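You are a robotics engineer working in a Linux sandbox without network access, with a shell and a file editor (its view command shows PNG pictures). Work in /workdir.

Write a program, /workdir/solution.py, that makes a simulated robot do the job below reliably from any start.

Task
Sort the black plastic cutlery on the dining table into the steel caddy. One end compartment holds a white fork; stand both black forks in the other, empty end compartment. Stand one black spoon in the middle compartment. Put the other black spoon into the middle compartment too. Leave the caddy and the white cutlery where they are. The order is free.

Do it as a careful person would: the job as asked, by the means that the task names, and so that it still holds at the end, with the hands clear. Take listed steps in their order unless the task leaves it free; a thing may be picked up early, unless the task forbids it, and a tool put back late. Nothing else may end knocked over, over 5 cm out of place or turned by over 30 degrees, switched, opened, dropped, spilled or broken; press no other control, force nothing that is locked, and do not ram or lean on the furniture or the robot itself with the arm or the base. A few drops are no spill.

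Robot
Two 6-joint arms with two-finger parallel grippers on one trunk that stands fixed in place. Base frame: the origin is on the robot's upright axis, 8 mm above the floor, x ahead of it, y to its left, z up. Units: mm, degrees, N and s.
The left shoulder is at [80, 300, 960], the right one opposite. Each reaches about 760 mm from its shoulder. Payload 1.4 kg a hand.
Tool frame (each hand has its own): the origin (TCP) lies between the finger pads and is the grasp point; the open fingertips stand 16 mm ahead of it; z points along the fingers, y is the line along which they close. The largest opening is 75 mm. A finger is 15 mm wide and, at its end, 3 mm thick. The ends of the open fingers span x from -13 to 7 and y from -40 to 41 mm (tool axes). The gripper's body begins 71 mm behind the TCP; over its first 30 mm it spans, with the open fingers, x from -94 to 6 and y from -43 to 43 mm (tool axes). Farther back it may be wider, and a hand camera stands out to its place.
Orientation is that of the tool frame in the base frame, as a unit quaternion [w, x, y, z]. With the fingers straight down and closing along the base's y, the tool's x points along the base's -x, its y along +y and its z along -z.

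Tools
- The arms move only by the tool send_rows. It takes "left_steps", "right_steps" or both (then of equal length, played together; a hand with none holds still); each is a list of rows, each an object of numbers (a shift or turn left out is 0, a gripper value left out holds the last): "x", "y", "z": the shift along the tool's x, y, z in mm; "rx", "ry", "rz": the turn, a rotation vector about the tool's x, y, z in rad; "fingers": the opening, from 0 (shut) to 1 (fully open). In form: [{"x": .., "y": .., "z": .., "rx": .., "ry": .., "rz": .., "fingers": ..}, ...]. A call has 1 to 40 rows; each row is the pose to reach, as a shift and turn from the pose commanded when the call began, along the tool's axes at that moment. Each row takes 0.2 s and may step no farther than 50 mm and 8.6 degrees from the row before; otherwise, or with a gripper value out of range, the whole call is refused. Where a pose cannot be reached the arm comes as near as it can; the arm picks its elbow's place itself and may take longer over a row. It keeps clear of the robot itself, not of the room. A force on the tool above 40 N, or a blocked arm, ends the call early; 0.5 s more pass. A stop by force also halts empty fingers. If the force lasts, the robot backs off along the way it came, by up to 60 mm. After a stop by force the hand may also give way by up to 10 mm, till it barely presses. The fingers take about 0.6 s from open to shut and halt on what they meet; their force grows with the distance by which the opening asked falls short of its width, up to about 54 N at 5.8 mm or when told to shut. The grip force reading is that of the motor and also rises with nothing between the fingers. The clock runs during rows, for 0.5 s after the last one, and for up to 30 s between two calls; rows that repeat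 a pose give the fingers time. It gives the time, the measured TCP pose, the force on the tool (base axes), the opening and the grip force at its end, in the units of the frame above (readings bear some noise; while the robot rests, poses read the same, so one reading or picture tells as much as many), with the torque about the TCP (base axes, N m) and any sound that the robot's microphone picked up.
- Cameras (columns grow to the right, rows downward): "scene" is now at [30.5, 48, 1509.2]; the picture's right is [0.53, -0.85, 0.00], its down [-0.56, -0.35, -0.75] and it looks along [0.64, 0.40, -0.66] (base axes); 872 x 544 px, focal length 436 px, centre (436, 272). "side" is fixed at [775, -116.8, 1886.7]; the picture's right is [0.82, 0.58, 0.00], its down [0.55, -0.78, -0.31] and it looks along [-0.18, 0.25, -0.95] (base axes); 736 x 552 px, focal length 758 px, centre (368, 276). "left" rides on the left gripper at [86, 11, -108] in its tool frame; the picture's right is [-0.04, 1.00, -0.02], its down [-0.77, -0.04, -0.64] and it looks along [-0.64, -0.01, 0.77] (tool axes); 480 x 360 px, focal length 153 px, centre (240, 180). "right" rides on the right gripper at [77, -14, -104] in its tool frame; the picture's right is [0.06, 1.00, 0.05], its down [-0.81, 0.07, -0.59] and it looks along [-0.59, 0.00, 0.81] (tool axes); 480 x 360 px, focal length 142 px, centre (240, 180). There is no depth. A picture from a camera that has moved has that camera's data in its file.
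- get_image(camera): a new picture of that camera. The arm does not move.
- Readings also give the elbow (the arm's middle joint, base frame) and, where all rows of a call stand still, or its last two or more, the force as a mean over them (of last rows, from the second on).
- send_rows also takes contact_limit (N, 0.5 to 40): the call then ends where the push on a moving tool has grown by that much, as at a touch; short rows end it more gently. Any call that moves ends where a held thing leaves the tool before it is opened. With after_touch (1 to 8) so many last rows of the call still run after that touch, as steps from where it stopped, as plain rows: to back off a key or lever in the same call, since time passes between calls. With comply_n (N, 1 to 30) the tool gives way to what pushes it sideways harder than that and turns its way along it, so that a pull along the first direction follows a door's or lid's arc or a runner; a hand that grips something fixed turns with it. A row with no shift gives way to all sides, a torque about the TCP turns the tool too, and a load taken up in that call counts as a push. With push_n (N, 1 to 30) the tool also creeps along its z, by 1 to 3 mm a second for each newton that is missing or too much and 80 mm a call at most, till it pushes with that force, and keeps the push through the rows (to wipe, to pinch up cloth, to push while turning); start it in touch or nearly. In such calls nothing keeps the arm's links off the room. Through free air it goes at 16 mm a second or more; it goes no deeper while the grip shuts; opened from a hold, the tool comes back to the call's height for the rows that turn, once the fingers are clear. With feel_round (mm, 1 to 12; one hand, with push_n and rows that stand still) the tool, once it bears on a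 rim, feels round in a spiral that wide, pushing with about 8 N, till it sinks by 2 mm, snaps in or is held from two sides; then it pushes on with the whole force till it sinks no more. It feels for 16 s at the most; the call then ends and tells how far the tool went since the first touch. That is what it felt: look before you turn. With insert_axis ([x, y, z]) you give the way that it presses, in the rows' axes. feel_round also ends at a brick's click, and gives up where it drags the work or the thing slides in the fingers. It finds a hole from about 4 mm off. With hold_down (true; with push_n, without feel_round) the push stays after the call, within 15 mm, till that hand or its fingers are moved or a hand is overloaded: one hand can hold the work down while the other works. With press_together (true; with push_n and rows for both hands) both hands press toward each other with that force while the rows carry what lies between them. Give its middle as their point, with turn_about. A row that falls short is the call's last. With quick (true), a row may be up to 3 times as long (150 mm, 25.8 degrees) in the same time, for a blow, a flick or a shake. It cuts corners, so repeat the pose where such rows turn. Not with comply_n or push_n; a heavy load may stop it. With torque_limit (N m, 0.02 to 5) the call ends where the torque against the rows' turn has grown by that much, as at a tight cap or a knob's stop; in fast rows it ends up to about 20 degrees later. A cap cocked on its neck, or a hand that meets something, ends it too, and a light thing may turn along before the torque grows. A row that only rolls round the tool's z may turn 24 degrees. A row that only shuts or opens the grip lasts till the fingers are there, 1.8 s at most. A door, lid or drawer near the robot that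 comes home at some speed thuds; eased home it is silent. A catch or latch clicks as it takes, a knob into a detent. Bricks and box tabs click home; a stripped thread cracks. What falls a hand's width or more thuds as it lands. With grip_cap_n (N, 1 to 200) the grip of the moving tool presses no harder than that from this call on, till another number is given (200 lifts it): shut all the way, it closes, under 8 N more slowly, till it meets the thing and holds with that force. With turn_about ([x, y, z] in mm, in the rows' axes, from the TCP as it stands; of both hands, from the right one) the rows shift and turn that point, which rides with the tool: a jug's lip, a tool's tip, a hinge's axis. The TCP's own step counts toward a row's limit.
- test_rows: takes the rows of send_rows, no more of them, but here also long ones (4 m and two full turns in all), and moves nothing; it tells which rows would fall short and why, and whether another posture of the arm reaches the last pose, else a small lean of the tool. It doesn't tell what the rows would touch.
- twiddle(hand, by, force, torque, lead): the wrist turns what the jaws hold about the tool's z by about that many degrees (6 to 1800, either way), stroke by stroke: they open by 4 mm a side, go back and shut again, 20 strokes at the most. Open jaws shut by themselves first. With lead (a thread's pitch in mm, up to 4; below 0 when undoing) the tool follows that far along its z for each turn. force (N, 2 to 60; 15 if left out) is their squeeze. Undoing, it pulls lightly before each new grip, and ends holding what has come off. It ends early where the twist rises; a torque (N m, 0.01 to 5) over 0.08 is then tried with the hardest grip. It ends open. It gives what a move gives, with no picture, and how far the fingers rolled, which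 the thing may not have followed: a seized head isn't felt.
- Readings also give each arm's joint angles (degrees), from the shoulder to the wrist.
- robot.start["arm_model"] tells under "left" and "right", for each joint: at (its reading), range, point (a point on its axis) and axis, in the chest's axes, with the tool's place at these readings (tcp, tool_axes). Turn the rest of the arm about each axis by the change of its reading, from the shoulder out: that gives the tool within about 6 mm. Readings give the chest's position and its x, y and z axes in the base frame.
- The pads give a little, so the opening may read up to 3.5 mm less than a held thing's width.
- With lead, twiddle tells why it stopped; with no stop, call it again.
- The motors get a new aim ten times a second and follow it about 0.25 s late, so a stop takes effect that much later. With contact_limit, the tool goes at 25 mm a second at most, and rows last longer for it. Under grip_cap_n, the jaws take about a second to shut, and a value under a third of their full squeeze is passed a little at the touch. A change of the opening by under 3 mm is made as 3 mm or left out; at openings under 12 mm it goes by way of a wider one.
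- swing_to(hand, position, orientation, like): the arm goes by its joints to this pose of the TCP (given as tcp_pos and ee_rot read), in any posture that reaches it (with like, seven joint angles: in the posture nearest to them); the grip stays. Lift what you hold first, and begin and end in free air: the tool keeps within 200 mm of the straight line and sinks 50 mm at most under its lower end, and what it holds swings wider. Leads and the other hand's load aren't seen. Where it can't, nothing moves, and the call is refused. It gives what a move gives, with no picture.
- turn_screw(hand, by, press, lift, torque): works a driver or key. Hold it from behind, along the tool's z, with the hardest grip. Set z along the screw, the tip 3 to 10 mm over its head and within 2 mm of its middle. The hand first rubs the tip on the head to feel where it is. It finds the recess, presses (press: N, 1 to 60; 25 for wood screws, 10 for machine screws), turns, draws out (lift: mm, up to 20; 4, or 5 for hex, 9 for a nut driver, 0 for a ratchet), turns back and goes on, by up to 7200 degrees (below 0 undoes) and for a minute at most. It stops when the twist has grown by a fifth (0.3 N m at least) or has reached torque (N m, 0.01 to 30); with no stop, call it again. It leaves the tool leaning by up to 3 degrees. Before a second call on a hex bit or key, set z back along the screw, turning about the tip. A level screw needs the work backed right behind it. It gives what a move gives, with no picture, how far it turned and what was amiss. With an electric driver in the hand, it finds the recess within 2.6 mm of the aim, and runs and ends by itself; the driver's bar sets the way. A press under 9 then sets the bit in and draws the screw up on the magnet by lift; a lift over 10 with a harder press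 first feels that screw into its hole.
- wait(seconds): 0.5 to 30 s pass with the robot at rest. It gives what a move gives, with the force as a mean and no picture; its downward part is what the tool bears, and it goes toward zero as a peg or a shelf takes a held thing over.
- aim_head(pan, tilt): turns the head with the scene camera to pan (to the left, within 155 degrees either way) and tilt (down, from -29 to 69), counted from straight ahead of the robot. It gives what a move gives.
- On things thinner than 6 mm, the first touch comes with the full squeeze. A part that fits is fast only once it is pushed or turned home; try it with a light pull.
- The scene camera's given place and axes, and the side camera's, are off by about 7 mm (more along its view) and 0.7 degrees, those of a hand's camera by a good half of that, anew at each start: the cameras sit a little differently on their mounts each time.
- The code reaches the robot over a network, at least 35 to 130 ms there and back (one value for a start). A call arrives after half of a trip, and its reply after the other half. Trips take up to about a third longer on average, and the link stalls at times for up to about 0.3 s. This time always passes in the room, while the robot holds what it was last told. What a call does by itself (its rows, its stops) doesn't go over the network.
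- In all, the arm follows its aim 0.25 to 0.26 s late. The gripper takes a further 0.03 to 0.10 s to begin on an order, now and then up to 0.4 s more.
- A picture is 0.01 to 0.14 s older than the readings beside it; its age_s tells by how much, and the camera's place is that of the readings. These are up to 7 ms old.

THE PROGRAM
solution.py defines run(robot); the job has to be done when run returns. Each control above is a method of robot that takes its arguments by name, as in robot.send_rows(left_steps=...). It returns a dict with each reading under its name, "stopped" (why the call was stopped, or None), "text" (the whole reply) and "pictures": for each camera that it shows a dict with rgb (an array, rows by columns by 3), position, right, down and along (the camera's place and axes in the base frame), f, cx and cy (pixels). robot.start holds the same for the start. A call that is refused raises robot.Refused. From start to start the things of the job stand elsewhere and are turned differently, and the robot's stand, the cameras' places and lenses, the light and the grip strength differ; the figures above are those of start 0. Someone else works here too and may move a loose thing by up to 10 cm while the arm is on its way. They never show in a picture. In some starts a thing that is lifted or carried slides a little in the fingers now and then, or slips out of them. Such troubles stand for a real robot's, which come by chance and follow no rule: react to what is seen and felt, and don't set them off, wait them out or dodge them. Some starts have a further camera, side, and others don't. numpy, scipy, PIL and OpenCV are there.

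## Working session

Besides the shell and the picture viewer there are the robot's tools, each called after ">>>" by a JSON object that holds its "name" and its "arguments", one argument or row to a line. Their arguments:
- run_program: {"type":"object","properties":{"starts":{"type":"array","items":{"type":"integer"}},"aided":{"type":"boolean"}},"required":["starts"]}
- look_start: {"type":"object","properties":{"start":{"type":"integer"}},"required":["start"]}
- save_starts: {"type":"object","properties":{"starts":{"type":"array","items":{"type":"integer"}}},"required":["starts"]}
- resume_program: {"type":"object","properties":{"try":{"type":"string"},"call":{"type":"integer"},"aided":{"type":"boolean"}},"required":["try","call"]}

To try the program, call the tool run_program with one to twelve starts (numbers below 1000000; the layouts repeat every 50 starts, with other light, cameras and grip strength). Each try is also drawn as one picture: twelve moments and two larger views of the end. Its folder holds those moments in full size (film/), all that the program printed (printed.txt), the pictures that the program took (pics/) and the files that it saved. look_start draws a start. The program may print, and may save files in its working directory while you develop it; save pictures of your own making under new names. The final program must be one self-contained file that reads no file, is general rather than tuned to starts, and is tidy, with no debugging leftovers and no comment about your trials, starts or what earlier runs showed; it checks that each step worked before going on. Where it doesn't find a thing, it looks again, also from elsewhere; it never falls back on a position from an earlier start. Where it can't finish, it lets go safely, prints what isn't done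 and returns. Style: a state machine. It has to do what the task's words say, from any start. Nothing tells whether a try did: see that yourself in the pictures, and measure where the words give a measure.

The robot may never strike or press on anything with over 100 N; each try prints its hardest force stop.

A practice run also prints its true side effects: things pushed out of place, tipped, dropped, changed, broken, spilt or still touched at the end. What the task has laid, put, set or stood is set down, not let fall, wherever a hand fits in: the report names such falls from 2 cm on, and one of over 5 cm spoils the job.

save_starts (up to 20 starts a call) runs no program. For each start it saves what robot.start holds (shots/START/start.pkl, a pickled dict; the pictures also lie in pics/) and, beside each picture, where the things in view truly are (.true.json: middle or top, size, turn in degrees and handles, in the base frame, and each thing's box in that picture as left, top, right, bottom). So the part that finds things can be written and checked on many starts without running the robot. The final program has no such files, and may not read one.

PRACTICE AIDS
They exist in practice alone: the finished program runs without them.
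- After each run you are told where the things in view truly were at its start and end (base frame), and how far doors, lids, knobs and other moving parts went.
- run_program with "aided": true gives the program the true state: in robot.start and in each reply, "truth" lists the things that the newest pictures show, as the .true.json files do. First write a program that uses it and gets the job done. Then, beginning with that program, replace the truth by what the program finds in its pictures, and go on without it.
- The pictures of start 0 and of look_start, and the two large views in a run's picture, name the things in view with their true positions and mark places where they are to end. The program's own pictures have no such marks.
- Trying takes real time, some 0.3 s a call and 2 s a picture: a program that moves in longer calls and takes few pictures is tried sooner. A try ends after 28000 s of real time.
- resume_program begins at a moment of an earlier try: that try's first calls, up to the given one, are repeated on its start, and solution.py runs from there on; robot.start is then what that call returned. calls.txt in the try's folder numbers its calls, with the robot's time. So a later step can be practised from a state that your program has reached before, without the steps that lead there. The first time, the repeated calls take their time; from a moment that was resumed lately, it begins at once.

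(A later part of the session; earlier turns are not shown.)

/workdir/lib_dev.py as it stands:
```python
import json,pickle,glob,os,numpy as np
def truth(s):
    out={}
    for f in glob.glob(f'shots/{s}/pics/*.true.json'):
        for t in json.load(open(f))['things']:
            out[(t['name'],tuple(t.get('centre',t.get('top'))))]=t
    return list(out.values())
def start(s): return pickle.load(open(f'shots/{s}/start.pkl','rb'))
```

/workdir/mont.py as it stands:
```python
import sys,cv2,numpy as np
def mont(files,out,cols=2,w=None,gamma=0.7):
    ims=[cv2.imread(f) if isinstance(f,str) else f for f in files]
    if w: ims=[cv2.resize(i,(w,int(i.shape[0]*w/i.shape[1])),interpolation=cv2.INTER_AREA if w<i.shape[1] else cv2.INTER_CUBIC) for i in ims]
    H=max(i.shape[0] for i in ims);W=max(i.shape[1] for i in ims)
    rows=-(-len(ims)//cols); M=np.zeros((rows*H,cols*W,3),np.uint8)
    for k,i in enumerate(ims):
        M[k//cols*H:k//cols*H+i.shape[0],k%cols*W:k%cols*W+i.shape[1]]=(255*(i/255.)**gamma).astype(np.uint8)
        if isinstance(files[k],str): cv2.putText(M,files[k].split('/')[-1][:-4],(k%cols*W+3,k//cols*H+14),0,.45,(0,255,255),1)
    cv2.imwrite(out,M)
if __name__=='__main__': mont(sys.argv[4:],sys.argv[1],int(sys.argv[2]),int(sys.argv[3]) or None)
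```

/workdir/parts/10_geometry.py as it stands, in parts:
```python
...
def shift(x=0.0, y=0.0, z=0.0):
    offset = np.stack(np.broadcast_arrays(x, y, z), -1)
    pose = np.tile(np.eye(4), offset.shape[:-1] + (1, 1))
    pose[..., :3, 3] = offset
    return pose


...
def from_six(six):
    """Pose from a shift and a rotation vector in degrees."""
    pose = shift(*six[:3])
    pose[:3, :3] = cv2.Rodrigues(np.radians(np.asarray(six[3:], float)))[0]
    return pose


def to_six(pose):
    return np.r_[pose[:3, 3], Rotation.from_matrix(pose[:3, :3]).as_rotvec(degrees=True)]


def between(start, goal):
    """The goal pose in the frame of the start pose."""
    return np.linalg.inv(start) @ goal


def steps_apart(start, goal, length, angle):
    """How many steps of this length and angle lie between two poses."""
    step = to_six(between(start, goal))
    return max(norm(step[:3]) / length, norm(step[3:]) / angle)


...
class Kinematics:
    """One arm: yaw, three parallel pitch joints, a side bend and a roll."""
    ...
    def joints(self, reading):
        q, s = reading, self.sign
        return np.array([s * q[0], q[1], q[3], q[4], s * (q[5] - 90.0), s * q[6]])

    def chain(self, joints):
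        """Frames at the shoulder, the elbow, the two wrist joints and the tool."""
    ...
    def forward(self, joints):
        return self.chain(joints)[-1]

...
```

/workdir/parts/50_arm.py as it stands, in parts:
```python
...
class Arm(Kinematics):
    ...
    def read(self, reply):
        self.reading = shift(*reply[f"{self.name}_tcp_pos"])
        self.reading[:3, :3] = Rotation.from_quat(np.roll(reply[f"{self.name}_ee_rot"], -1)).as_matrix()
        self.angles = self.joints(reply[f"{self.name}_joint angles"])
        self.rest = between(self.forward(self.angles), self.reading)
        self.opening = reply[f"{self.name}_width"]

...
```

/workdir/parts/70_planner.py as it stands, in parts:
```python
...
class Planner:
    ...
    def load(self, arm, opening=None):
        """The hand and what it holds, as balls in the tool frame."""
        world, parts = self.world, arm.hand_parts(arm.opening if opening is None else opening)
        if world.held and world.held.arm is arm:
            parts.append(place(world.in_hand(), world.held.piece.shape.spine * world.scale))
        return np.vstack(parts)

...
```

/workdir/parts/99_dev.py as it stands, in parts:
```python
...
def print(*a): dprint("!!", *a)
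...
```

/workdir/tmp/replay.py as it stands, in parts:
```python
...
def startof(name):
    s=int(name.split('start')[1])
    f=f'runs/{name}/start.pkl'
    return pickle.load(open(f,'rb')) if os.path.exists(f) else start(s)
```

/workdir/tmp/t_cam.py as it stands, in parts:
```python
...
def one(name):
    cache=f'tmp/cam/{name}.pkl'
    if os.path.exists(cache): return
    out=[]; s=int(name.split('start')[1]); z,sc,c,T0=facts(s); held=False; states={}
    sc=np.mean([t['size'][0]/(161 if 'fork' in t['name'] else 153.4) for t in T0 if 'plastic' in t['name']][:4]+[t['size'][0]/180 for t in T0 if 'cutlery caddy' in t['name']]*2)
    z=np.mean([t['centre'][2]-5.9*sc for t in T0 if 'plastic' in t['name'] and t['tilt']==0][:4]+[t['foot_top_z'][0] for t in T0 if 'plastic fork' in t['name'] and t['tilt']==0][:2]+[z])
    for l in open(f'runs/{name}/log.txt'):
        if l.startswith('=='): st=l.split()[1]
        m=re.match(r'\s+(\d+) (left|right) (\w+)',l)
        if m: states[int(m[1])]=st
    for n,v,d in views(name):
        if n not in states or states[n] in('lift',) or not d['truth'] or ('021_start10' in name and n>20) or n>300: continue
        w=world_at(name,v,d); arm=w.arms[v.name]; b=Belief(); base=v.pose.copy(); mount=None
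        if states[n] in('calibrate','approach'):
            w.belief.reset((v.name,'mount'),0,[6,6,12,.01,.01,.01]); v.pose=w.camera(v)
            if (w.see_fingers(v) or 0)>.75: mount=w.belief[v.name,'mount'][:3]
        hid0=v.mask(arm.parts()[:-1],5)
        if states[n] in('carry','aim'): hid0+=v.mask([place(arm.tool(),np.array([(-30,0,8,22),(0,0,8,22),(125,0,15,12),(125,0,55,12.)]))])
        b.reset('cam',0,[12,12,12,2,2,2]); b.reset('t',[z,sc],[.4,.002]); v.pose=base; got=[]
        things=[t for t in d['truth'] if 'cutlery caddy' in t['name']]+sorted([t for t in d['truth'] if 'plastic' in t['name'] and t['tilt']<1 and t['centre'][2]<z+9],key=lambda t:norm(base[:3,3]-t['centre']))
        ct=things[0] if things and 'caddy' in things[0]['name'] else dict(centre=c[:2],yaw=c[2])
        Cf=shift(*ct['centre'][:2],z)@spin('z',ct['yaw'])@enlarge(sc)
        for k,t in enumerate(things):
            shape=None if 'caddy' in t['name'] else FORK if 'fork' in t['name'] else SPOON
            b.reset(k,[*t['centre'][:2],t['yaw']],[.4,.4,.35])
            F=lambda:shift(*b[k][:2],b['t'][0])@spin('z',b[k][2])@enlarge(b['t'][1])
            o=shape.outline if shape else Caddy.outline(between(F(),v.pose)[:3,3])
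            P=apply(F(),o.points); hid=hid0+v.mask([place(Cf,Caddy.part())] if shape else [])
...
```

```bash
cd /workdir && cat tmp/replay.py; cat build.sh sm.sh lg.sh sub.py; ls runs | tr '\n' ' '
```

```text
"""views(run): (call, View, pkl) for every picture that a run took."""
from dev import *
from PIL import Image
def views(run):
    pk=sorted(glob.glob(f'runs/{run}/fit/*.pkl')); pn=[p for p in sorted(glob.glob(f'runs/{run}/pics/*.png')) if '/000_' not in p]
    for a,b in zip(pk,pn):
        n,cam=os.path.basename(a)[:-4].split('_'); assert cam in b,(a,b)
        d=pickle.load(open(a,'rb')); v=View(cam,dict(d['pic'],rgb=np.array(Image.open(b).convert('RGB')))); v.pose=d['pose']; v.path=b
        yield int(n),v,d
import re
def world_at(name,v,d):
    """A World with the belief as it was when this picture was taken."""
    st=startof(name); w=World(Still(st))
    for a in w.arms.values(): a.read(d['read'])
    w.belief.mean,w.belief.covariance=d['mean'].copy(),d['cov'].copy()
    for k,b in d['blocks'].items():
        if k in('caddy','held'): w.belief.blocks[k]=b
        elif 'Piece' in k: w.belief.blocks[k]=b
    w.standing={k:[h for h in v_ if np.shape(h)==(2,2)] for k,v_ in d['standing'].items()}
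    v.pose=w.camera(v); return w
def startof(name):
    s=int(name.split('start')[1])
    f=f'runs/{name}/start.pkl'
    return pickle.load(open(f,'rb')) if os.path.exists(f) else start(s)
#!/bin/bash
# build.sh dev|final
cd /workdir
if [ "$1" = final ]; then cat parts/[1-8]*.py | grep -v '# DEV$' > solution.py; else cat parts/[1-9]*.py > solution.py; fi
python3 -m py_compile solution.py && wc -l solution.py
#!/bin/bash
# sm.sh NNN : summary of a batch
cd /workdir
for d in $(ls -d runs/$1_start* | sort -V); do n=$(basename $d); echo "--- $n $(bash lg.sh $n END)"; bash lg.sh $n '!!|sound' 200 | uniq -c | head -${2:-12}; bash lg.sh $n 'IN \[.+\]' 200 | tail -1; done
#!/bin/bash
# lg.sh NNN_startS pattern width : compact log lines
sed -E -e 's/  +/ /g' -e 's/\[ /[/g' -e 's/array//g' -e "s/[()']//g" -e 's/\. ?([] ])/\1/g' /workdir/runs/$1/log.txt | grep -E "${2:-.}" | cut -c1-${3:-170}
def sub(f,a,b):
    s=open(f).read(); assert s.count(a)==1,(f,a,s.count(a)); open(f,'w').write(s.replace(a,b))
def subdef(f,name,new):
    """replace a method by name"""
    import re
    s=open(f).read(); m=list(re.finditer(r'^    def '+name+r'\(.*?(?=^\n    (?:def |@|# --)|^\n\n|\Z)',s,re.S|re.M)); assert len(m)==1,(f,name,len(m))
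    open(f,'w').write(s[:m[0].start()]+new.lstrip('\n')+s[m[0].end():])
G='parts/10_geometry.py'; H='parts/20_shapes.py'; V='parts/30_vision.py'; B='parts/40_belief.py'
A='parts/50_arm.py'; W='parts/60_world.py'; P='parts/70_planner.py'; S='parts/80_sorter.py'; D='parts/99_dev.py'
003_start4 004_start4 005_start4 005_start7 006_start7 007_start7 008_start13 009_start6 010_start0 010_start13 010_start4 010_start7 011_start7 012_start7 013_start0 013_start13 013_start4 013_start7 014_start1 014_start16 014_start20 014_start24 014_start26 014_start3 015_start0 015_start2 015_start20 015_start3 015_start5 015_start8 016_start3 017_start3 018_start20 019_start20 020_start10 020_start11 020_start12 020_start14 020_start20 020_start5 020_start8 020_start9 021_start10 021_start11 021_start12 021_start14 021_start20 021_start5 021_start8 021_start9 022_start20 023_start20 024_start20 025_start20 026_start10 026_start17 026_start19 026_start22 027_start22 
```

```bash
cd /workdir && sed -i "s/t\['tilt'\]==0/t.get('tilt',9)==0/g; s/t\['tilt'\]<1/t.get('tilt',9)<1/g" tmp/t_cam.py && time python3 tmp/t_cam.py 026 021 015 014 2>&1 | tail -20; ls tmp/cam
```

```text
014_start1.pkl
014_start16.pkl
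014_start20.pkl
014_start24.pkl
014_start26.pkl
014_start3.pkl
015_start0.pkl
015_start2.pkl
015_start20.pkl
015_start3.pkl
015_start5.pkl
015_start8.pkl
021_start10.pkl
021_start11.pkl
021_start12.pkl
021_start14.pkl
021_start20.pkl
021_start5.pkl
021_start8.pkl
021_start9.pkl
026_start10.pkl
026_start17.pkl
026_start19.pkl
026_start22.pkl
real	1m29.519s
user	2m33.416s
sys	0m8.075s
```

```bash
cd /workdir && cat dev.py | head -60; python3 - <<'E'
import pickle,glob,numpy as np
np.set_printoptions(precision=1,suppress=True,linewidth=200)
for f in sorted(glob.glob('tmp/cam/*.pkl')):
    o=pickle.load(open(f,'rb')); print(f,len(o),sum(x['hand']=='left' for x in o))
for x in pickle.load(open('tmp/cam/026_start10.pkl','rb'))[:14]:
    print(x['n'],x['state'][:5],x['hand'][0],x['y'],np.sqrt(np.diag(x['C'])),x['q'],x['mount'],np.round(x['got'],2))
E
```

```text
import sys,time; sys.path[:0]=['.']
from lib_dev import *
from mont import mont
exec(compile(''.join(open(f).read() for f in sorted(glob.glob('parts/[1-8]*.py'))),'ALL','exec'))
np.set_printoptions(precision=1,suppress=True,linewidth=200)
def tcp(r,h):
    p=shift(*r[h+'_tcp_pos']); p[:3,:3]=Rotation.from_quat(r[h+'_ee_rot'],scalar_first=True).as_matrix(); return p
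def facts(s):
    T=truth(s); l=[t for t in T if 'left caddy' in t['name']][0]; sc=l['size'][1]/78; z=l['top'][2]-9.5*sc
    ct=np.array(l['top'][:2])+57.5*sc*spin('z',l['yaw'])[:2,0]
    return z,sc,np.r_[ct,l['yaw']],T
def draw(v,pts,path=None,k=2,im=None,col=(0,255,0)):
    if im is None:
        g=np.clip(v.rgb/np.percentile(v.rgb,98),0,1)**.8
        im=cv2.resize((g[...,::-1]*255).astype(np.uint8),None,fx=k,fy=k,interpolation=cv2.INTER_CUBIC)
    for p in np.reshape(pts,(-1,2)):
        if np.all(np.abs(p)<5000): cv2.circle(im,tuple(int(x) for x in np.round((p+.5)*k-.5)),1,col,-1)
    if path: cv2.imwrite(path,im)
    return im
class Still:
    def __init__(s,d): s.start=d
    def get_image(s,camera): return s.start
def nearest(T,p):
    t=min((t for t in T if 'plastic' in t['name']),key=lambda t:np.hypot(t['centre'][0]-p[0],t['centre'][1]-p[1]))
    return t,np.r_[p[:2]-np.array(t['centre'][:2]),wrap(p[2]-t['yaw'])]
def blacks(s):
    z,sc,c,T=facts(s); C=shift(*c[:2])@spin('z',c[2]); P=[t for t in T if 'plastic' in t['name'] and t['tilt']<30]
    pile=[t for t in T if 'plastic' in t['name'] and t['tilt']>150]; m=np.mean([t['centre'] for t in pile],0)
    return [t for t in P if t['tilt']<2 and norm(np.array(t['centre'])-m)>0],m
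def true_world(s):
    d=start(s); z,sc,c,T=facts(s); w=World(Still(d)); v=w.look('scene')
    w.belief.reset('table',[z,sc],[.5,.002]); w.belief.reset('caddy',c,[.5,.5,.5]); w.see(v,'caddy')
    return w,v
tmp/cam/014_start1.pkl 22 22
tmp/cam/014_start16.pkl 33 0
tmp/cam/014_start20.pkl 30 30
tmp/cam/014_start24.pkl 25 25
tmp/cam/014_start26.pkl 26 5
tmp/cam/014_start3.pkl 36 0
tmp/cam/015_start0.pkl 30 30
tmp/cam/015_start2.pkl 24 18
tmp/cam/015_start20.pkl 33 33
tmp/cam/015_start3.pkl 27 0
tmp/cam/015_start5.pkl 36 36
tmp/cam/015_start8.pkl 37 21
tmp/cam/021_start10.pkl 4 4
tmp/cam/021_start11.pkl 25 12
tmp/cam/021_start12.pkl 19 9
tmp/cam/021_start14.pkl 23 17
tmp/cam/021_start20.pkl 31 27
tmp/cam/021_start5.pkl 31 31
tmp/cam/021_start8.pkl 31 18
tmp/cam/021_start9.pkl 22 12
tmp/cam/026_start10.pkl 7 7
tmp/cam/026_start17.pkl 5 5
tmp/cam/026_start19.pkl 5 5
tmp/cam/026_start22.pkl 3 3
5 calib l [ 5.7 -8.4  1.9  3.2 -0.6  0.5] [1.3 1.2 1.1 0.3 0.2 0.1] [-34.8  42.2  52.4  65.7   5.5  15.6] [ 3.2 -0.8  6.4] [0.9 0.9 0.9]
7 calib l [15.1  0.1  6.9  4.6 -2.1  2.5] [2.3 1.2 2.2 0.3 0.5 0.3] [-20.    1.7 125.4   4.  -19.3 -18.6] [ 3.2 -1.   6.8] [0.9]
9 calib l [14.5  1.1  3.   5.  -1.5 -0.6] [1.3 1.2 1.  0.3 0.3 0.1] [-30.6  28.   81.8  38.1  10.3  15.7] [ 3.1 -0.6  6.2] [0.9 0.7 0.9]
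11 appro l [1.  6.4 2.5 3.  0.6 0.7] [2.6 2.9 1.9 0.6 0.5 0.3] [ 10.2  16.4 120.5  51.4  17.6 -56.7] [ 3.2 -0.8  6.4] [0.8 0.9 0.8]
25 appro l [1.8 4.8 5.7 2.9 1.6 1.7] [1.8 1.2 1.1 0.2 0.3 0.2] [  5.9  -4.5 137.7  32.9  10.9 -63. ] [ 3.2 -0.8  6.4] [0.9 0.7 0.9]
27 appro l [1.7 2.  5.5 2.5 1.4 1. ] [1.5 2.1 1.2 0.6 0.4 0.3] [  8.1   6.6 146.6  13.9  10.8 -61.4] [ 3.2 -0.8  6.7] [0.8 0.8]
29 appro l [-1.2  3.1  3.3  2.7  2.   0.9] [1.3 1.5 1.9 0.4 0.5 0.3] [  9.3  17.8 149.2   1.1  10.8 -60.1] [ 3.2 -0.9  6.7] [0.8 0.7]
```

```bash
cd /workdir && cat > tmp/t_model.py <<'E'
import sys,os; os.environ['OMP_NUM_THREADS']=os.environ['OPENBLAS_NUM_THREADS']='1'; sys.path[:0]=['.','tmp']
from replay import *
from scipy.optimize import minimize
from scipy.linalg import block_diag,cho_factor,cho_solve
np.set_printoptions(precision=2)
groups=[]
for f in sorted(glob.glob('tmp/cam/*.pkl')):
    O=pickle.load(open(f,'rb')); st=startof(O[0]['run'])
    for h in('left','right'):
        o=[x for x in O if x['hand']==h and np.sqrt(np.diag(x['C']))[3:].max()<1.0]
        if len(o)<4: continue
        K=Kinematics(st['arm_model'][h],np.array(st['chest position'])); F={}
        def add(k,v): F.setdefault(k,[]).append(np.reshape(v,(6,-1)))
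        for x in o:
            q,cam=x['q'],x['camera']; P=K.forward(q)@cam; e=1e-3; D=lambda Q:to_six(between(P,Q))/e
            J=np.stack([D(K.forward(q+e*u)@cam) for u in np.eye(6)],-1); x['J']=J
            fr=K.chain(q)
            Bs=np.stack([D(shift(*K.root)@from_six(e*u)@shift(*-K.root)@P) for u in np.eye(6)],-1)
            Tl=np.stack([D(fr[-1]@from_six(e*u)@cam) for u in np.eye(6)],-1)
            add('joint',J); add('baset',Bs[:,:3]); add('baser',Bs[:,3:]); add('toolt',Tl[:,:3]); add('toolr',Tl[:,3:]); add('mountt',np.eye(6)[:,:3]*[1,1,2]); add('mountr',np.eye(6)[:,3:])
            r=np.radians(q); add('gain',J*(r-np.radians([0,20,100,40,0,0])))
            for k in(1,2,3,4,6): add(f'sin{k}',np.c_[J*np.sin(k*r),J*np.cos(k*r)])
            U=lambda q:sum(m*p[2,3] for m,p in zip((0,1.0,.7,.8,.5),K.chain(q)))*9.81e-3
            tau=np.array([-(U(q+e*u)-U(q))/np.radians(e) for u in np.eye(6)]); x['tau']=tau
            add('sag',J*tau/[1,10,6,2,1,.3]); add('sign',J*np.tanh(tau/[1,.5,.5,.1,.1,.05]))
            add('len',np.stack([D(shift(*e*p[:3,2])@P) for p in fr[1:]],-1))
        F={k:np.vstack(v) for k,v in F.items()}
        d=np.r_[0,np.cumsum([steps_apart(K.forward(a['q']),K.forward(b['q']),300,60) for a,b in zip(o,o[1:])])]
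        R=np.exp(-abs(d[:,None]-d)); Ks={k:v@v.T for k,v in F.items()}; RR=np.kron(R,np.ones((6,6))); II=np.kron(np.eye(len(o)),np.ones((6,6)))
        Ks['playt']=Ks['toolt']*RR; Ks['playr']=Ks['toolr']*RR; Ks['playq']=Ks['joint']*RR; Ks['whiteq']=Ks['joint']*II
        Ks['noise']=block_diag(*[x['C'] for x in o])
        groups.append(dict(name=o[0]['run']+h[0],o=o,F=F,K=Ks,y=np.concatenate([x['y'] for x in o]),sign=K.sign))
def nll(p,keys,mean=None):
    t=0; g=np.zeros(len(keys)); Ws=[np.linalg.inv(sum(np.exp(2*a)*G['K'][k] for a,k in zip(p,keys))) for G in groups]; beta=None
    if mean:
        Xs=[np.hstack([G['F'][k] for k in mean]) for G in groups]
        A=sum(X.T@W@X for X,W in zip(Xs,Ws))+np.eye(Xs[0].shape[1])/25; beta=np.linalg.solve(A,sum(X.T@W@G['y'] for X,W,G in zip(Xs,Ws,groups))); nll.beta=beta,np.sqrt(np.diag(np.linalg.inv(A)))
    for i,(G,W) in enumerate(zip(groups,Ws)):
        y=G['y']-(Xs[i]@beta if mean else 0); a=W@y; t+=.5*y@a-.5*np.linalg.slogdet(W)[1]; M=W-np.outer(a,a); G['chi']=y@a/len(y); G['a']=a
        g+=[np.exp(2*b)*np.sum(M*G['K'][k]) for b,k in zip(p,keys)]
    return t,g
def fit(keys,mean=None):
    r=minimize(nll,np.full(len(keys),-.5),args=(keys,mean),jac=True,method='L-BFGS-B',bounds=[(-5,3)]*len(keys))
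    print(round(r.fun,1),{k:round(float(np.exp(a)),2) for k,a in zip(keys,r.x)},*(nll.beta if mean else ()),flush=True); return r
if __name__=='__main__':
    b=['joint','baset','baser','mountt','mountr','playt','playr','noise']
    fit(b); print([(G['name'],round(G['chi'],1)) for G in groups])
    fit(list(groups[0]['K']))
    fit(list(groups[0]['K']),['sag']); fit(list(groups[0]['K']),['sag','sign','joint'])
E
time python3 tmp/t_model.py
```

```text
1146.3 {'joint': 1.41, 'baset': 5.27, 'baser': 0.42, 'mountt': 2.94, 'mountr': 0.33, 'playt': 1.39, 'playr': 0.32, 'noise': 0.93}
[('014_start1l', np.float64(0.6)), ('014_start16r', np.float64(0.6)), ('014_start20l', np.float64(1.0)), ('014_start24l', np.float64(1.2)), ('014_start26l', np.float64(1.6)), ('014_start26r', np.float64(0.8)), ('014_start3r', np.float64(1.5)), ('015_start0l', np.float64(1.9)), ('015_start2l', np.float64(0.8)), ('015_start2r', np.float64(1.4)), ('015_start20l', np.float64(1.0)), ('015_start3r', np.float64(1.4)), ('015_start5l', np.float64(1.0)), ('015_start8l', np.float64(0.6)), ('015_start8r', np.float64(0.7)), ('021_start10l', np.float64(2.6)), ('021_start11l', np.float64(0.6)), ('021_start11r', np.float64(0.9)), ('021_start12l', np.float64(0.6)), ('021_start12r', np.float64(1.2)), ('021_start14l', np.float64(0.6)), ('021_start20l', np.float64(0.9)), ('021_start20r', np.float64(0.2)), ('021_start5l', np.float64(0.8)), ('021_start8l', np.float64(0.6)), ('021_start8r', np.float64(0.8)), ('021_start9l', np.float64(0.6)), ('021_start9r', np.float64(0.7)), ('026_start10l', np.float64(2.1)), ('026_start17l', np.float64(0.8)), ('026_start19l', np.float64(0.9))]
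1052.9 {'joint': 1.44, 'baset': 5.36, 'baser': 0.42, 'toolt': 0.01, 'toolr': 0.21, 'mountt': 2.72, 'mountr': 0.28, 'gain': 0.01, 'sin1': 0.01, 'sin2': 0.01, 'sin3': 0.11, 'sin4': 0.01, 'sin6': 0.01, 'sag': 0.44, 'sign': 0.19, 'len': 1.11, 'playt': 1.03, 'playr': 0.22, 'playq': 0.01, 'whiteq': 0.04, 'noise': 0.89}
1001.3 {'joint': 1.43, 'baset': 5.21, 'baser': 0.45, 'toolt': 0.01, 'toolr': 0.01, 'mountt': 2.72, 'mountr': 0.34, 'gain': 0.01, 'sin1': 0.01, 'sin2': 0.01, 'sin3': 0.07, 'sin4': 0.01, 'sin6': 0.03, 'sag': 0.01, 'sign': 0.1, 'len': 0.01, 'playt': 0.98, 'playr': 0.22, 'playq': 0.01, 'whiteq': 0.05, 'noise': 0.91} [ 0.    0.58 -0.27  1.11  0.81 -0.23] [5.   0.11 0.18 0.11 0.14 0.21]
988.9 {'joint': 1.4, 'baset': 5.22, 'baser': 0.42, 'toolt': 0.01, 'toolr': 0.01, 'mountt': 2.69, 'mountr': 0.35, 'gain': 0.01, 'sin1': 0.01, 'sin2': 0.01, 'sin3': 0.06, 'sin4': 0.01, 'sin6': 0.02, 'sag': 0.01, 'sign': 0.07, 'len': 0.01, 'playt': 0.99, 'playr': 0.22, 'playq': 0.01, 'whiteq': 0.05, 'noise': 0.91} [ 0.    0.77 -0.41  0.98  0.35 -0.73  0.   -0.45  0.29  0.13  0.14  0.14  0.01 -0.45  0.22 -0.14  0.15 -0.21] [5.   0.13 0.21 0.14 0.24 0.62 5.   3.54 3.54 0.04 0.06 0.17 0.27 3.54 3.54 0.29 0.26 0.26]
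real	0m16.547s
user	0m16.138s
sys	0m0.164s
```

```bash
cd /workdir && cat > tmp/t_model2.py <<'E'
from t_model import *
for G in groups:
    for k in('joint','baset','baser','mountt','mountr'):
        for i in range(G['F'][k].shape[1]): v=G['F'][k][:,i:i+1]; G['K'][f'{k}{i}']=v@v.T
    o=G['o']; n=len(o)
    # simple sag features: lever of the hand's middle about each joint
    st=startof(o[0]['run']); K=Kinematics(st['arm_model'][o[0]['hand']],np.array(st['chest position']))
    for nm,pt in(('lz',(0,0,100,0)),('lx',(100,0,0,0)),('l0',(0,0,0,1))):
        U=lambda q:(K.forward(q)@shift(*-K.TOOL)@np.array(pt,float))[2]/100
        G['F'][nm]=np.vstack([x['J']*np.array([-(U(x['q']+1e-3*u)-U(x['q']))/np.radians(1e-3) for u in np.eye(6)]) for x in o])
    for z in(40,60,80,120):
        U=lambda q:(K.forward(q)@shift(*-K.TOOL)@np.array((20,0,z,1.)))[2]/100
        G['F'][f'c{z}']=np.vstack([x['J']*np.array([-(U(x['q']+1e-3*u)-U(x['q']))/np.radians(1e-3) for u in np.eye(6)]) for x in o])
    Q=np.array([x['q'] for x in o])
    for L in(30,60,120):
        R=np.kron(np.exp(-.5*np.sum((Q[:,None]-Q)**2,-1)/L**2),np.ones((6,6))); G['K'][f'gt{L}']=G['K']['baset']*R; G['K'][f'gr{L}']=G['K']['toolr']*R
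b=['joint','baset','baser','mountt','mountr','playt','playr','noise']
fit(b,['sag']); fit(b,['lz','lx','l0'])
for z in(40,60,80,120): fit(b,[f'c{z}'])
fit(b+[f'g{a}{L}' for a in'tr' for L in(30,60,120)],['c60'])
fit(b,['c60','baset','baser','toolt'])
fit([f'{k}{i}' for k,n in(('joint',6),('baset',3),('baser',3),('mountt',3),('mountr',3)) for i in range(n)]+b[5:],['c60'])
print([(G['name'],round(float(G['chi']),1)) for G in groups])
r=fit(b,['c60']); s=dict(zip(b,np.exp(r.x)))
for G in groups: print(G['name'].ljust(14),*[np.round(s[k]**2*G['F'][k].T@G['a'],1) for k in b[:5]])
E
time PYTHONPATH=tmp python3 tmp/t_model2.py
```

```text
Traceback (most recent call last):
  File "/workdir/tmp/t_model2.py", line 1, in <module>
    from t_model import *
  File "/workdir/tmp/t_model.py", line 2, in <module>
    from replay import *
  File "/workdir/tmp/replay.py", line 2, in <module>
    from dev import *
  File "/workdir/dev.py", line 3, in <module>
    from mont import mont
  File "/workdir/mont.py", line 1, in <module>
    import sys,cv2,numpy as np
ModuleNotFoundError: No module named 'cv2'

real	0m0.152s
user	0m0.134s
sys	0m0.016s
```

```bash
cd /workdir && time python3 tmp/t_model2.py
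```

```text
1031.9 {'joint': 1.43, 'baset': 5.17, 'baser': 0.47, 'mountt': 2.74, 'mountr': 0.33, 'playt': 1.23, 'playr': 0.25, 'noise': 0.96} [ 0.    0.65 -0.26  1.17  0.85 -0.09] [5.   0.09 0.17 0.1  0.11 0.2 ]
1011.4 {'joint': 1.43, 'baset': 5.18, 'baser': 0.45, 'mountt': 2.82, 'mountr': 0.32, 'playt': 1.22, 'playr': 0.24, 'noise': 0.95} [ 0.   -0.6   0.61 -1.75  0.94  0.    0.   -0.07  0.03 -0.   -0.1  -0.05  0.    0.2  -0.01  3.4  -0.   -0.  ] [5.   0.16 0.32 1.21 0.11 5.   5.   0.15 0.28 0.21 0.08 0.14 5.   0.03 0.07 1.56 5.   5.  ]
1044.2 {'joint': 1.41, 'baset': 5.2, 'baser': 0.47, 'mountt': 2.72, 'mountr': 0.35, 'playt': 1.25, 'playr': 0.26, 'noise': 0.96} [ 0.    0.15 -0.17  0.91  1.24 -0.29] [5.   0.03 0.05 0.08 0.19 0.71]
1041.0 {'joint': 1.42, 'baset': 5.2, 'baser': 0.47, 'mountt': 2.72, 'mountr': 0.34, 'playt': 1.26, 'playr': 0.25, 'noise': 0.96} [ 0.    0.14 -0.18  0.82  1.02 -0.3 ] [5.   0.03 0.05 0.07 0.14 0.71]
1039.7 {'joint': 1.42, 'baset': 5.2, 'baser': 0.47, 'mountt': 2.72, 'mountr': 0.33, 'playt': 1.26, 'playr': 0.25, 'noise': 0.96} [ 0.    0.13 -0.19  0.74  0.84 -0.31] [5.   0.02 0.05 0.07 0.12 0.71]
1039.0 {'joint': 1.42, 'baset': 5.19, 'baser': 0.47, 'mountt': 2.72, 'mountr': 0.32, 'playt': 1.27, 'playr': 0.25, 'noise': 0.96} [ 0.    0.11 -0.19  0.63  0.61 -0.31] [5.   0.02 0.04 0.06 0.08 0.71]
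1012.3 {'joint': 1.39, 'baset': 4.99, 'baser': 0.43, 'mountt': 2.66, 'mountr': 0.32, 'playt': 0.87, 'playr': 0.22, 'noise': 0.92, 'gt30': 1.15, 'gt60': 0.01, 'gt120': 0.67, 'gr30': 0.15, 'gr60': 0.01, 'gr120': 0.12} [ 0.    0.12 -0.16  0.74  1.1  -0.53] [5.   0.03 0.05 0.08 0.16 0.76]
1014.8 {'joint': 1.38, 'baset': 5.1, 'baser': 0.24, 'mountt': 2.56, 'mountr': 0.33, 'playt': 1.24, 'playr': 0.26, 'noise': 0.97} [ 0.    0.16 -0.16  0.83  1.2  -0.48 -0.78  0.8   0.3  -0.05 -0.81 -0.01 -1.54 -0.95  1.53] [5.   0.03 0.05 0.07 0.15 0.71 0.98 0.99 1.14 0.07 0.1  0.26 0.7  0.55 0.89]
950.7 {'joint0': 0.2, 'joint1': 0.47, 'joint2': 0.44, 'joint3': 1.99, 'joint4': 0.94, 'joint5': 2.43, 'baset0': 7.74, 'baset1': 2.74, 'baset2': 1.52, 'baser0': 0.28, 'baser1': 0.64, 'baser2': 0.2, 'mountt0': 2.7, 'mountt1': 2.1, 'mountt2': 3.05, 'mountr0': 0.39, 'mountr1': 0.34, 'mountr2': 0.01, 'playt': 1.26, 'playr': 0.25, 'noise': 0.97} [ 0.    0.11 -0.13  0.78  1.07 -0.39] [5.   0.02 0.04 0.06 0.14 0.7 ]
[('014_start1l', 0.5), ('014_start16r', 0.7), ('014_start20l', 1.0), ('014_start24l', 1.0), ('014_start26l', 1.6), ('014_start26r', 0.8), ('014_start3r', 1.5), ('015_start0l', 2.3), ('015_start2l', 0.8), ('015_start2r', 1.3), ('015_start20l', 1.0), ('015_start3r', 1.4), ('015_start5l', 1.1), ('015_start8l', 0.8), ('015_start8r', 0.7), ('021_start10l', 2.8), ('021_start11l', 0.5), ('021_start11r', 0.8), ('021_start12l', 0.7), ('021_start12r', 0.8), ('021_start14l', 0.5), ('021_start20l', 1.0), ('021_start20r', 0.3), ('021_start5l', 0.8), ('021_start8l', 0.6), ('021_start8r', 0.8), ('021_start9l', 0.5), ('021_start9r', 0.6), ('026_start10l', 2.2), ('026_start17l', 0.8), ('026_start19l', 0.9)]
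1041.0 {'joint': 1.42, 'baset': 5.2, 'baser': 0.47, 'mountt': 2.72, 'mountr': 0.34, 'playt': 1.26, 'playr': 0.25, 'noise': 0.96} [ 0.    0.14 -0.18  0.82  1.02 -0.3 ] [5.   0.03 0.05 0.07 0.14 0.71]
014_start1l    [-0.1 -0.5  1.  -0.7  0.5 -0.1] [-0.9  1.5  2.5] [-0.2 -0.5 -0. ] [-3.3  0.4 -0.8] [0.3 0.  0.1]
014_start16r   [-0.2 -1.1  1.5  0.2 -0.3  3. ] [ 4.6 -1.7  3.7] [ 0.2 -0.2 -0. ] [-2.9 -1.2  3.3] [-0.  -0.6 -0.1]
014_start20l   [-0.1 -0.9 -0.3  0.2 -0.4 -2. ] [-3.1  0.8 -0.7] [ 0.  0. -0.] [-1.7 -0.5  2.5] [-0.3  0.2  0. ]
014_start24l   [ 0.6 -0.3 -0.5 -4.1  2.8 -2. ] [-20.4   3.4   1.9] [ 0.1 -0.3  0.1] [ 0.5 -1.5 -3.2] [ 0.1 -0.2 -0.3]
014_start26l   [ 0.1  0.4 -0.2  3.9 -1.  -1.8] [ 6.3 -2.   7.9] [ 0.3 -0.   0. ] [ 2.3  0.2 -2.6] [ 0.5 -0.1 -0.3]
014_start26r   [ 0.2 -1.1  0.4 -0.4  1.2  1.6] [-2.8  2.2 -1.4] [-0.3 -0.   0. ] [ 2.  -0.9  2.1] [-0.3 -0.1 -0.1]
014_start3r    [-0.6 -1.5  0.7 -2.9 -0.3 -0.3] [-10.3   2.7  -4.1] [-0.2 -0.1 -0.1] [-4.5  2.7  5.9] [-0.   0.1  0.2]
015_start0l    [ 0.5 -1.4 -1.   0.9  1.8 -2.7] [-4.3  4.8 -3.7] [0.4 0.1 0.1] [-2.1  1.3  6.4] [0.1 0.1 0. ]
015_start2l    [-0.1 -0.  -0.2  2.1 -2.7 -1.3] [ 4.9 -7.8 -0. ] [-0.  -0.1 -0. ] [0.3 2.2 0.1] [0.1 0.2 0.1]
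015_start2r    [ 0.6  0.2 -0.1  1.9  0.9 -1.9] [4.8 0.9 6. ] [0.1 0.1 0.1] [-0.8  1.3  3. ] [0.2 0.1 0. ]
015_start20l   [-0.2 -0.6  0.1 -0.2 -0.6 -2. ] [-2.3  2.2  0.8] [-0.4 -0.2 -0. ] [-1.9 -0.4  2.2] [-0.4  0.1  0. ]
015_start3r    [-0.6 -1.   0.4 -2.7 -0.5 -0.1] [-9.9  1.3 -4.6] [-0.4 -0.2 -0.1] [-4.  5.  5.] [-0.   0.1  0.2]
015_start5l    [-0.1 -0.8 -0.6 -0.   0.6  4.4] [-4.8 -0.  -3.1] [ 0.1 -0.3 -0. ] [ 0.  -2.3  3. ] [ 0.2 -0.4  0. ]
015_start8l    [ 0.  -0.8  1.1 -0.9  0.   1.8] [-1.  -2.3 -0.7] [ 0.5 -0.6  0. ] [-4.8 -0.2  3.7] [ 0.1 -0.5 -0.1]
015_start8r    [-0.2  0.2  0.3 -0.1 -0.2 -2.9] [-1.3  3.5  3.1] [-0.3 -0.2 -0. ] [-0.6 -2.  -2.8] [ 0.4  0.1 -0.1]
021_start10l   [0.1 1.  0.5 1.8 0.9 1.2] [8.5 4.4 3. ] [ 0.2 -0.3  0. ] [1.6 0.6 0.9] [0.6 0.1 0.1]
021_start11l   [ 0.1 -0.   0.5  1.5  0.2  0.7] [7.  0.7 0.6] [ 0.  -0.3  0. ] [ 3.5  1.8 -0.4] [-0.1  0.  -0.1]
021_start11r   [ 0.3  0.1  0.   1.1  0.3 -4.9] [3.2 1.7 1.2] [-0.6 -0.5  0. ] [0.1 5.3 1.4] [ 0.4  0.1 -0.2]
021_start12l   [ 0.1 -0.1  0.1 -1.2  0.4  0.8] [-3.8  2.2 -2.5] [-0.2 -0.3  0. ] [ 0.5 -0.1 -1.6] [ 0.1 -0.3 -0.2]
021_start12r   [-0.4  0.4 -0.4 -3.6 -0.9  4.1] [-16.4  -4.9   1. ] [-0.1 -0.5 -0. ] [2.7 2.2 0.5] [0.  0.2 0.3]
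021_start14l   [ 0.2 -0.1  0.8 -0.2  0.1 -0.8] [ 3.3 -1.4  1.9] [ 0.3 -0.4  0. ] [-1.3  2.  -3.5] [ 0.1 -0.1 -0. ]
021_start20l   [-0.2 -0.7 -0.1 -0.1 -0.3 -2. ] [-1.5  3.3 -0.6] [-0.1 -0.1 -0. ] [-2.2  0.9  1.9] [-0.4  0.1  0.1]
021_start20r   [ 0.5 -1.  -0.   0.4  1.  -1. ] [-0.9  0.1  1.1] [-0.  -0.2  0.1] [ 0.6  0.1 -3.5] [ 0.1  0.  -0.1]
021_start5l    [-0.2 -0.6 -0.3 -0.6  0.5  4.3] [-4.8  0.9 -2.5] [-0.  -0.4 -0. ] [-0.2 -1.   2.4] [ 0.3 -0.3  0.1]
021_start8l    [ 0.  -0.6  0.5 -0.6 -0.3  1.8] [-1.9 -1.9 -0.9] [ 0.3 -0.5  0. ] [-6.1 -1.4  4. ] [ 0.2 -0.4  0. ]
021_start8r    [-0.1  0.3  0.3 -0.  -0.6 -2.9] [ 0.  -0.3  2.7] [-0.5 -0.3 -0. ] [-0.6 -1.3 -2.8] [ 0.4  0.  -0.2]
021_start9l    [-0.1 -0.2  1.2  1.6 -0.7 -1. ] [9.5 1.  1.8] [ 0.1 -0.3 -0. ] [ 0.8 -1.7 -1.3] [ 0.3  0.  -0.1]
021_start9r    [-0.3 -0.5  1.2  0.7 -0.6 -0.4] [ 6.9 -0.1  1.3] [-0.4 -0.4 -0. ] [0.  2.1 1.3] [-0.1 -0.  -0.1]
026_start10l   [0.6 0.5 0.1 3.  1.6 1.3] [ 8.8  1.5 -3.6] [ 0.4 -0.9  0.1] [ 1. -0.  2.] [0.7 0.1 0.1]
026_start17l   [-0.2  0.6  0.3 -0.3  0.6  1.5] [3.3 0.9 3.3] [ 0.8 -0.8 -0. ] [ 0.8 -1.  -0.2] [ 0.2 -0.2 -0.1]
026_start19l   [-0.  -0.7  0.5 -1.3  0.4 -2.7] [-3.7  2.4 -1.1] [ 0.6 -0.5 -0. ] [-2.1  0.1 -0.7] [ 0.1 -0.1 -0.1]
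real	0m19.122s
user	0m18.869s
sys	0m0.195s
```

```bash
cd /workdir && python3 - <<'E'
s=open('tmp/t_model2.py').read()
s=s[:s.index("b=['joint'")]
s+='''
    def tw(x,dp,w):  # world twist at the TCP -> camera six
        T=K.forward(x['q']); P=T@x['camera']; e=1e-3
        return to_six(between(P,shift(*T[:3,3])@from_six(e*np.r_[dp,w])@shift(*-T[:3,3])@P))/e
    def JT(q):
        T=K.forward(q); e=1e-3; L=[K.forward(q+e*u) for u in np.eye(6)]
        return np.array([np.r_[(A-T)[:3,3],to_six(A@np.linalg.inv(T))[3:]] for A in L]).T/e
    q0=K.joints(st[o[0]['hand']+'_joint angles']); J0=JT(q0); G['J0']=J0
    F=G['F']; Z=np.zeros(3)
    F['tcprot']=np.vstack([np.stack([tw(x,Z,u) for u in np.eye(3)],-1) for x in o])
    F['jtcp']=np.vstack([np.stack([tw(x,Z,c[3:]) for c in JT(x['q']).T],-1) for x in o])[:,3:]
    F['jhome']=(F['joint']-F['baset']@J0[:3])[:,3:]
    F['jcomp']=F['joint'][:,3:]-F['joint'][:,:3]@np.linalg.solve(J0[:3,:3],J0[:3,3:])
    F['jarm']=F['joint'][:,:3]; F['jwrist']=F['joint'][:,3:]
    for k in('tcprot','jtcp','jhome','jcomp','jarm','jwrist'):
        G['K'][k]=F[k]@F[k].T
        for i in range(3): G['K'][f'{k}{i}']=F[k][:,i:i+1]@F[k][:,i:i+1].T
if __name__=='__main__':
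  b=['jarm','jwrist','baset','baser','toolt','toolr','mountt','mountr','playt','playr','noise']
  for k in('tcprot','jtcp','jhome','jcomp'): fit([k]+b,['c60'])
  fit(['tcprot','jtcp','jhome','jcomp']+b,['c60'])
  fit(['tcprot','jtcp','jhome','jcomp']+b,['sag'])
  print([(G['name'],round(float(G['chi']),1)) for G in groups])
'''
open('tmp/t_model3.py','w').write(s)
E
time python3 tmp/t_model3.py
```

```text
991.2 {'tcprot': 0.01, 'jarm': 0.23, 'jwrist': 1.89, 'baset': 5.02, 'baser': 0.41, 'toolt': 0.01, 'toolr': 0.01, 'mountt': 2.69, 'mountr': 0.36, 'playt': 1.28, 'playr': 0.25, 'noise': 0.96} [ 0.    0.08 -0.13  0.78  0.98 -0.37] [5.   0.02 0.04 0.06 0.14 0.71]
991.2 {'jtcp': 0.01, 'jarm': 0.23, 'jwrist': 1.89, 'baset': 5.02, 'baser': 0.41, 'toolt': 0.01, 'toolr': 0.01, 'mountt': 2.69, 'mountr': 0.36, 'playt': 1.28, 'playr': 0.25, 'noise': 0.96} [ 0.    0.08 -0.13  0.78  0.98 -0.37] [5.   0.02 0.04 0.06 0.14 0.71]
940.9 {'jhome': 1.8, 'jarm': 0.01, 'jwrist': 0.56, 'baset': 1.91, 'baser': 0.4, 'toolt': 0.01, 'toolr': 0.01, 'mountt': 2.69, 'mountr': 0.36, 'playt': 1.31, 'playr': 0.25, 'noise': 0.96} [ 0.    0.06 -0.11  0.77  0.97 -0.34] [5.   0.01 0.03 0.06 0.14 0.71]
989.8 {'jcomp': 0.48, 'jarm': 0.15, 'jwrist': 1.82, 'baset': 4.91, 'baser': 0.41, 'toolt': 0.01, 'toolr': 0.01, 'mountt': 2.7, 'mountr': 0.35, 'playt': 1.27, 'playr': 0.25, 'noise': 0.97} [ 0.    0.09 -0.16  0.82  0.98 -0.36] [5.   0.02 0.04 0.06 0.14 0.71]
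938.9 {'tcprot': 0.11, 'jtcp': 0.01, 'jhome': 1.75, 'jcomp': 0.47, 'jarm': 0.01, 'jwrist': 0.47, 'baset': 1.8, 'baser': 0.39, 'toolt': 0.01, 'toolr': 0.01, 'mountt': 2.73, 'mountr': 0.35, 'playt': 1.28, 'playr': 0.25, 'noise': 0.97} [ 0.    0.08 -0.13  0.78  0.96 -0.3 ] [5.   0.02 0.03 0.06 0.14 0.71]
932.0 {'tcprot': 0.11, 'jtcp': 0.01, 'jhome': 1.76, 'jcomp': 0.52, 'jarm': 0.01, 'jwrist': 0.41, 'baset': 1.82, 'baser': 0.41, 'toolt': 0.04, 'toolr': 0.01, 'mountt': 2.75, 'mountr': 0.33, 'playt': 1.26, 'playr': 0.25, 'noise': 0.97} [ 0.    0.38 -0.32  1.18  0.78 -0.09] [5.   0.06 0.09 0.09 0.11 0.2 ]
[('014_start1l', 0.5), ('014_start16r', 0.7), ('014_start20l', 1.0), ('014_start24l', 0.8), ('014_start26l', 1.7), ('014_start26r', 0.8), ('014_start3r', 1.6), ('015_start0l', 2.2), ('015_start2l', 0.6), ('015_start2r', 1.4), ('015_start20l', 1.0), ('015_start3r', 1.5), ('015_start5l', 1.1), ('015_start8l', 0.8), ('015_start8r', 0.7), ('021_start10l', 2.8), ('021_start11l', 0.4), ('021_start11r', 0.8), ('021_start12l', 0.7), ('021_start12r', 1.0), ('021_start14l', 0.6), ('021_start20l', 1.0), ('021_start20r', 0.4), ('021_start5l', 0.8), ('021_start8l', 0.6), ('021_start8r', 0.8), ('021_start9l', 0.5), ('021_start9r', 0.5), ('026_start10l', 2.2), ('026_start17l', 0.8), ('026_start19l', 0.9)]
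real	0m22.585s
user	0m22.312s
sys	0m0.197s
```

```bash
cd /workdir && cat > tmp/t_model4.py <<'E'
from t_model3 import *
for G in groups:
    o,F=G['o'],G['F']; st=startof(o[0]['run']); K=Kinematics(st['arm_model'][o[0]['hand']],np.array(st['chest position'])); q0=K.joints(st[o[0]['hand']+'_joint angles'])
    U=lambda q:(K.forward(q)@np.array((-24,0,-86,1.)))[2]/100
    lev=lambda q:np.array([-(U(q+1e-3*u)-U(q))/np.radians(1e-3) for u in np.eye(6)])
    F['rel']=np.vstack([x['J']*(lev(x['q'])-lev(q0)) for x in o])[:,1:5]
    F['abs']=F['c80'][:,1:5]; F['absc']=F['abs']-F['baset']@(G['J0'][:3]*lev(q0))[:,1:5]
    F['wr']=F['absc'][:,2:].sum(1,keepdims=True); F['by']=F['baser'][:,1:2]; F['sh']=F['absc'][:,:1]; F['el']=F['absc'][:,1:2]
    T0=K.forward(q0)[:3,3]-K.root
    F['bhome']=F['baser']-F['baset']@np.radians(np.array([np.cross(u,T0) for u in np.eye(3)]).T); F['jahome']=(F['joint']-F['baset']@G['J0'][:3])[:,:3]
    for k in('bhome','jahome','absc'): G['K'][k]=F[k]@F[k].T
    II=np.kron(np.eye(len(o)),np.ones((6,6)))
    for k in('jarm','jwrist','baset','toolr'): G['K']['w'+k]=G['K'][k]*II
print(lev(q0))
b=['jhome','jahome','bhome','jarm','jwrist','baset','baser','mountt','mountr','playt','playr','noise']
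for m in(['wr'],['wr','sh'],['absc'],['rel'],['absc','baset','baser'],['absc','joint'],['absc','mountt','mountr'],['absc','joint','baset','len','toolt']): print(m); fit(b,m)
fit(b+['wjarm','wjwrist','wbaset','wtoolr','absc','len','gain','sin1','sin2','sin3','sign','gt30','gt60','gr30','gr60'],['absc','joint'])
fit(['jhome0','jhome1','jhome2','jwrist0','jwrist1','baset0','baset1','baset2','jahome','bhome']+b[7:],['wr','sh'])
E
time python3 tmp/t_model4.py
```

```text
[-0.    2.71  2.32 -0.18 -0.09 -0.  ]
['wr']
949.8 {'jhome': 1.76, 'jahome': 0.21, 'bhome': 0.22, 'jarm': 0.01, 'jwrist': 0.6, 'baset': 1.35, 'baser': 0.33, 'mountt': 2.72, 'mountr': 0.36, 'playt': 1.33, 'playr': 0.25, 'noise': 0.96} [0.58] [0.04]
['wr', 'sh']
943.2 {'jhome': 1.76, 'jahome': 0.2, 'bhome': 0.23, 'jarm': 0.01, 'jwrist': 0.6, 'baset': 1.35, 'baser': 0.35, 'mountt': 2.74, 'mountr': 0.34, 'playt': 1.29, 'playr': 0.25, 'noise': 0.97} [0.59 0.06] [0.04 0.02]
['absc']
934.3 {'jhome': 1.76, 'jahome': 0.24, 'bhome': 0.24, 'jarm': 0.01, 'jwrist': 0.61, 'baset': 1.24, 'baser': 0.36, 'mountt': 2.72, 'mountr': 0.33, 'playt': 1.29, 'playr': 0.25, 'noise': 0.96} [ 0.07 -0.12  0.68  0.83] [0.02 0.03 0.06 0.11]
['rel']
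925.4 {'jhome': 1.78, 'jahome': 0.2, 'bhome': 0.28, 'jarm': 0.01, 'jwrist': 0.57, 'baset': 1.18, 'baser': 0.34, 'mountt': 2.72, 'mountr': 0.32, 'playt': 1.27, 'playr': 0.26, 'noise': 0.96} [ 0.13 -0.26  0.82  0.82] [0.02 0.05 0.07 0.11]
['absc', 'baset', 'baser']
903.4 {'jhome': 1.75, 'jahome': 0.21, 'bhome': 0.24, 'jarm': 0.21, 'jwrist': 0.71, 'baset': 1.05, 'baser': 0.01, 'mountt': 2.76, 'mountr': 0.3, 'playt': 1.25, 'playr': 0.25, 'noise': 0.98} [ 0.13 -0.09  0.67  1.01 -1.01  0.35 -2.16 -0.01 -0.82 -0.07] [0.02 0.03 0.06 0.11 0.6  0.64 0.62 0.06 0.09 0.08]
['absc', 'joint']
920.7 {'jhome': 1.88, 'jahome': 0.02, 'bhome': 0.33, 'jarm': 0.01, 'jwrist': 0.53, 'baset': 1.23, 'baser': 0.27, 'mountt': 2.74, 'mountr': 0.35, 'playt': 1.24, 'playr': 0.25, 'noise': 0.97} [ 0.18 -0.26  0.83  0.88 -0.05 -1.04  1.05 -1.08 -0.05 -0.22] [0.02 0.05 0.06 0.11 0.09 0.19 0.22 0.23 0.21 0.34]
['absc', 'mountt', 'mountr']
925.8 {'jhome': 1.75, 'jahome': 0.21, 'bhome': 0.25, 'jarm': 0.01, 'jwrist': 0.62, 'baset': 1.24, 'baser': 0.36, 'mountt': 2.55, 'mountr': 0.32, 'playt': 1.28, 'playr': 0.25, 'noise': 0.96} [ 0.07 -0.1   0.66  0.86 -1.3   0.79  1.02  0.2   0.09 -0.22] [0.02 0.03 0.06 0.11 0.81 0.54 0.48 0.07 0.19 0.24]
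['absc', 'joint', 'baset', 'len', 'toolt']
884.0 {'jhome': 1.98, 'jahome': 0.01, 'bhome': 0.34, 'jarm': 0.01, 'jwrist': 0.43, 'baset': 1.5, 'baser': 0.22, 'mountt': 2.59, 'mountr': 0.34, 'playt': 1.23, 'playr': 0.26, 'noise': 0.94} [ 0.08 -0.22  0.64  1.16 -0.04 -0.4   0.82 -1.42 -0.03 -0.23 -1.7   0.38 -0.74  2.58 -1.62 -3.58  1.71 -1.57 -0.98  1.71] [0.03 0.05 0.07 0.13 0.09 0.27 0.24 0.27 0.28 0.37 1.   0.89 1.07 0.46 0.44 0.8  3.57 0.7  0.54 3.57]
872.7 {'jhome': 1.83, 'jahome': 0.01, 'bhome': 0.29, 'jarm': 0.01, 'jwrist': 0.61, 'baset': 0.91, 'baser': 0.25, 'mountt': 2.71, 'mountr': 0.33, 'playt': 0.73, 'playr': 0.2, 'noise': 0.88, 'wjarm': 0.05, 'wjwrist': 0.01, 'wbaset': 0.01, 'wtoolr': 0.01, 'absc': 0.06, 'len': 0.01, 'gain': 0.01, 'sin1': 0.01, 'sin2': 0.01, 'sin3': 0.05, 'sign': 0.05, 'gt30': 1.03, 'gt60': 0.28, 'gr30': 0.15, 'gr60': 0.01} [ 0.15 -0.23  0.77  0.92 -0.07 -0.86  0.83 -0.86 -0.09 -0.19] [0.03 0.06 0.07 0.13 0.08 0.2  0.24 0.25 0.21 0.34]
936.7 {'jhome0': 2.02, 'jhome1': 0.94, 'jhome2': 2.46, 'jwrist0': 0.01, 'jwrist1': 0.53, 'baset0': 1.71, 'baset1': 3.58, 'baset2': 2.12, 'jahome': 0.18, 'bhome': 0.39, 'mountt': 2.76, 'mountr': 0.34, 'playt': 1.3, 'playr': 0.25, 'noise': 0.97} [0.56 0.04] [0.04 0.01]
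real	0m32.821s
user	0m32.577s
sys	0m0.195s
```

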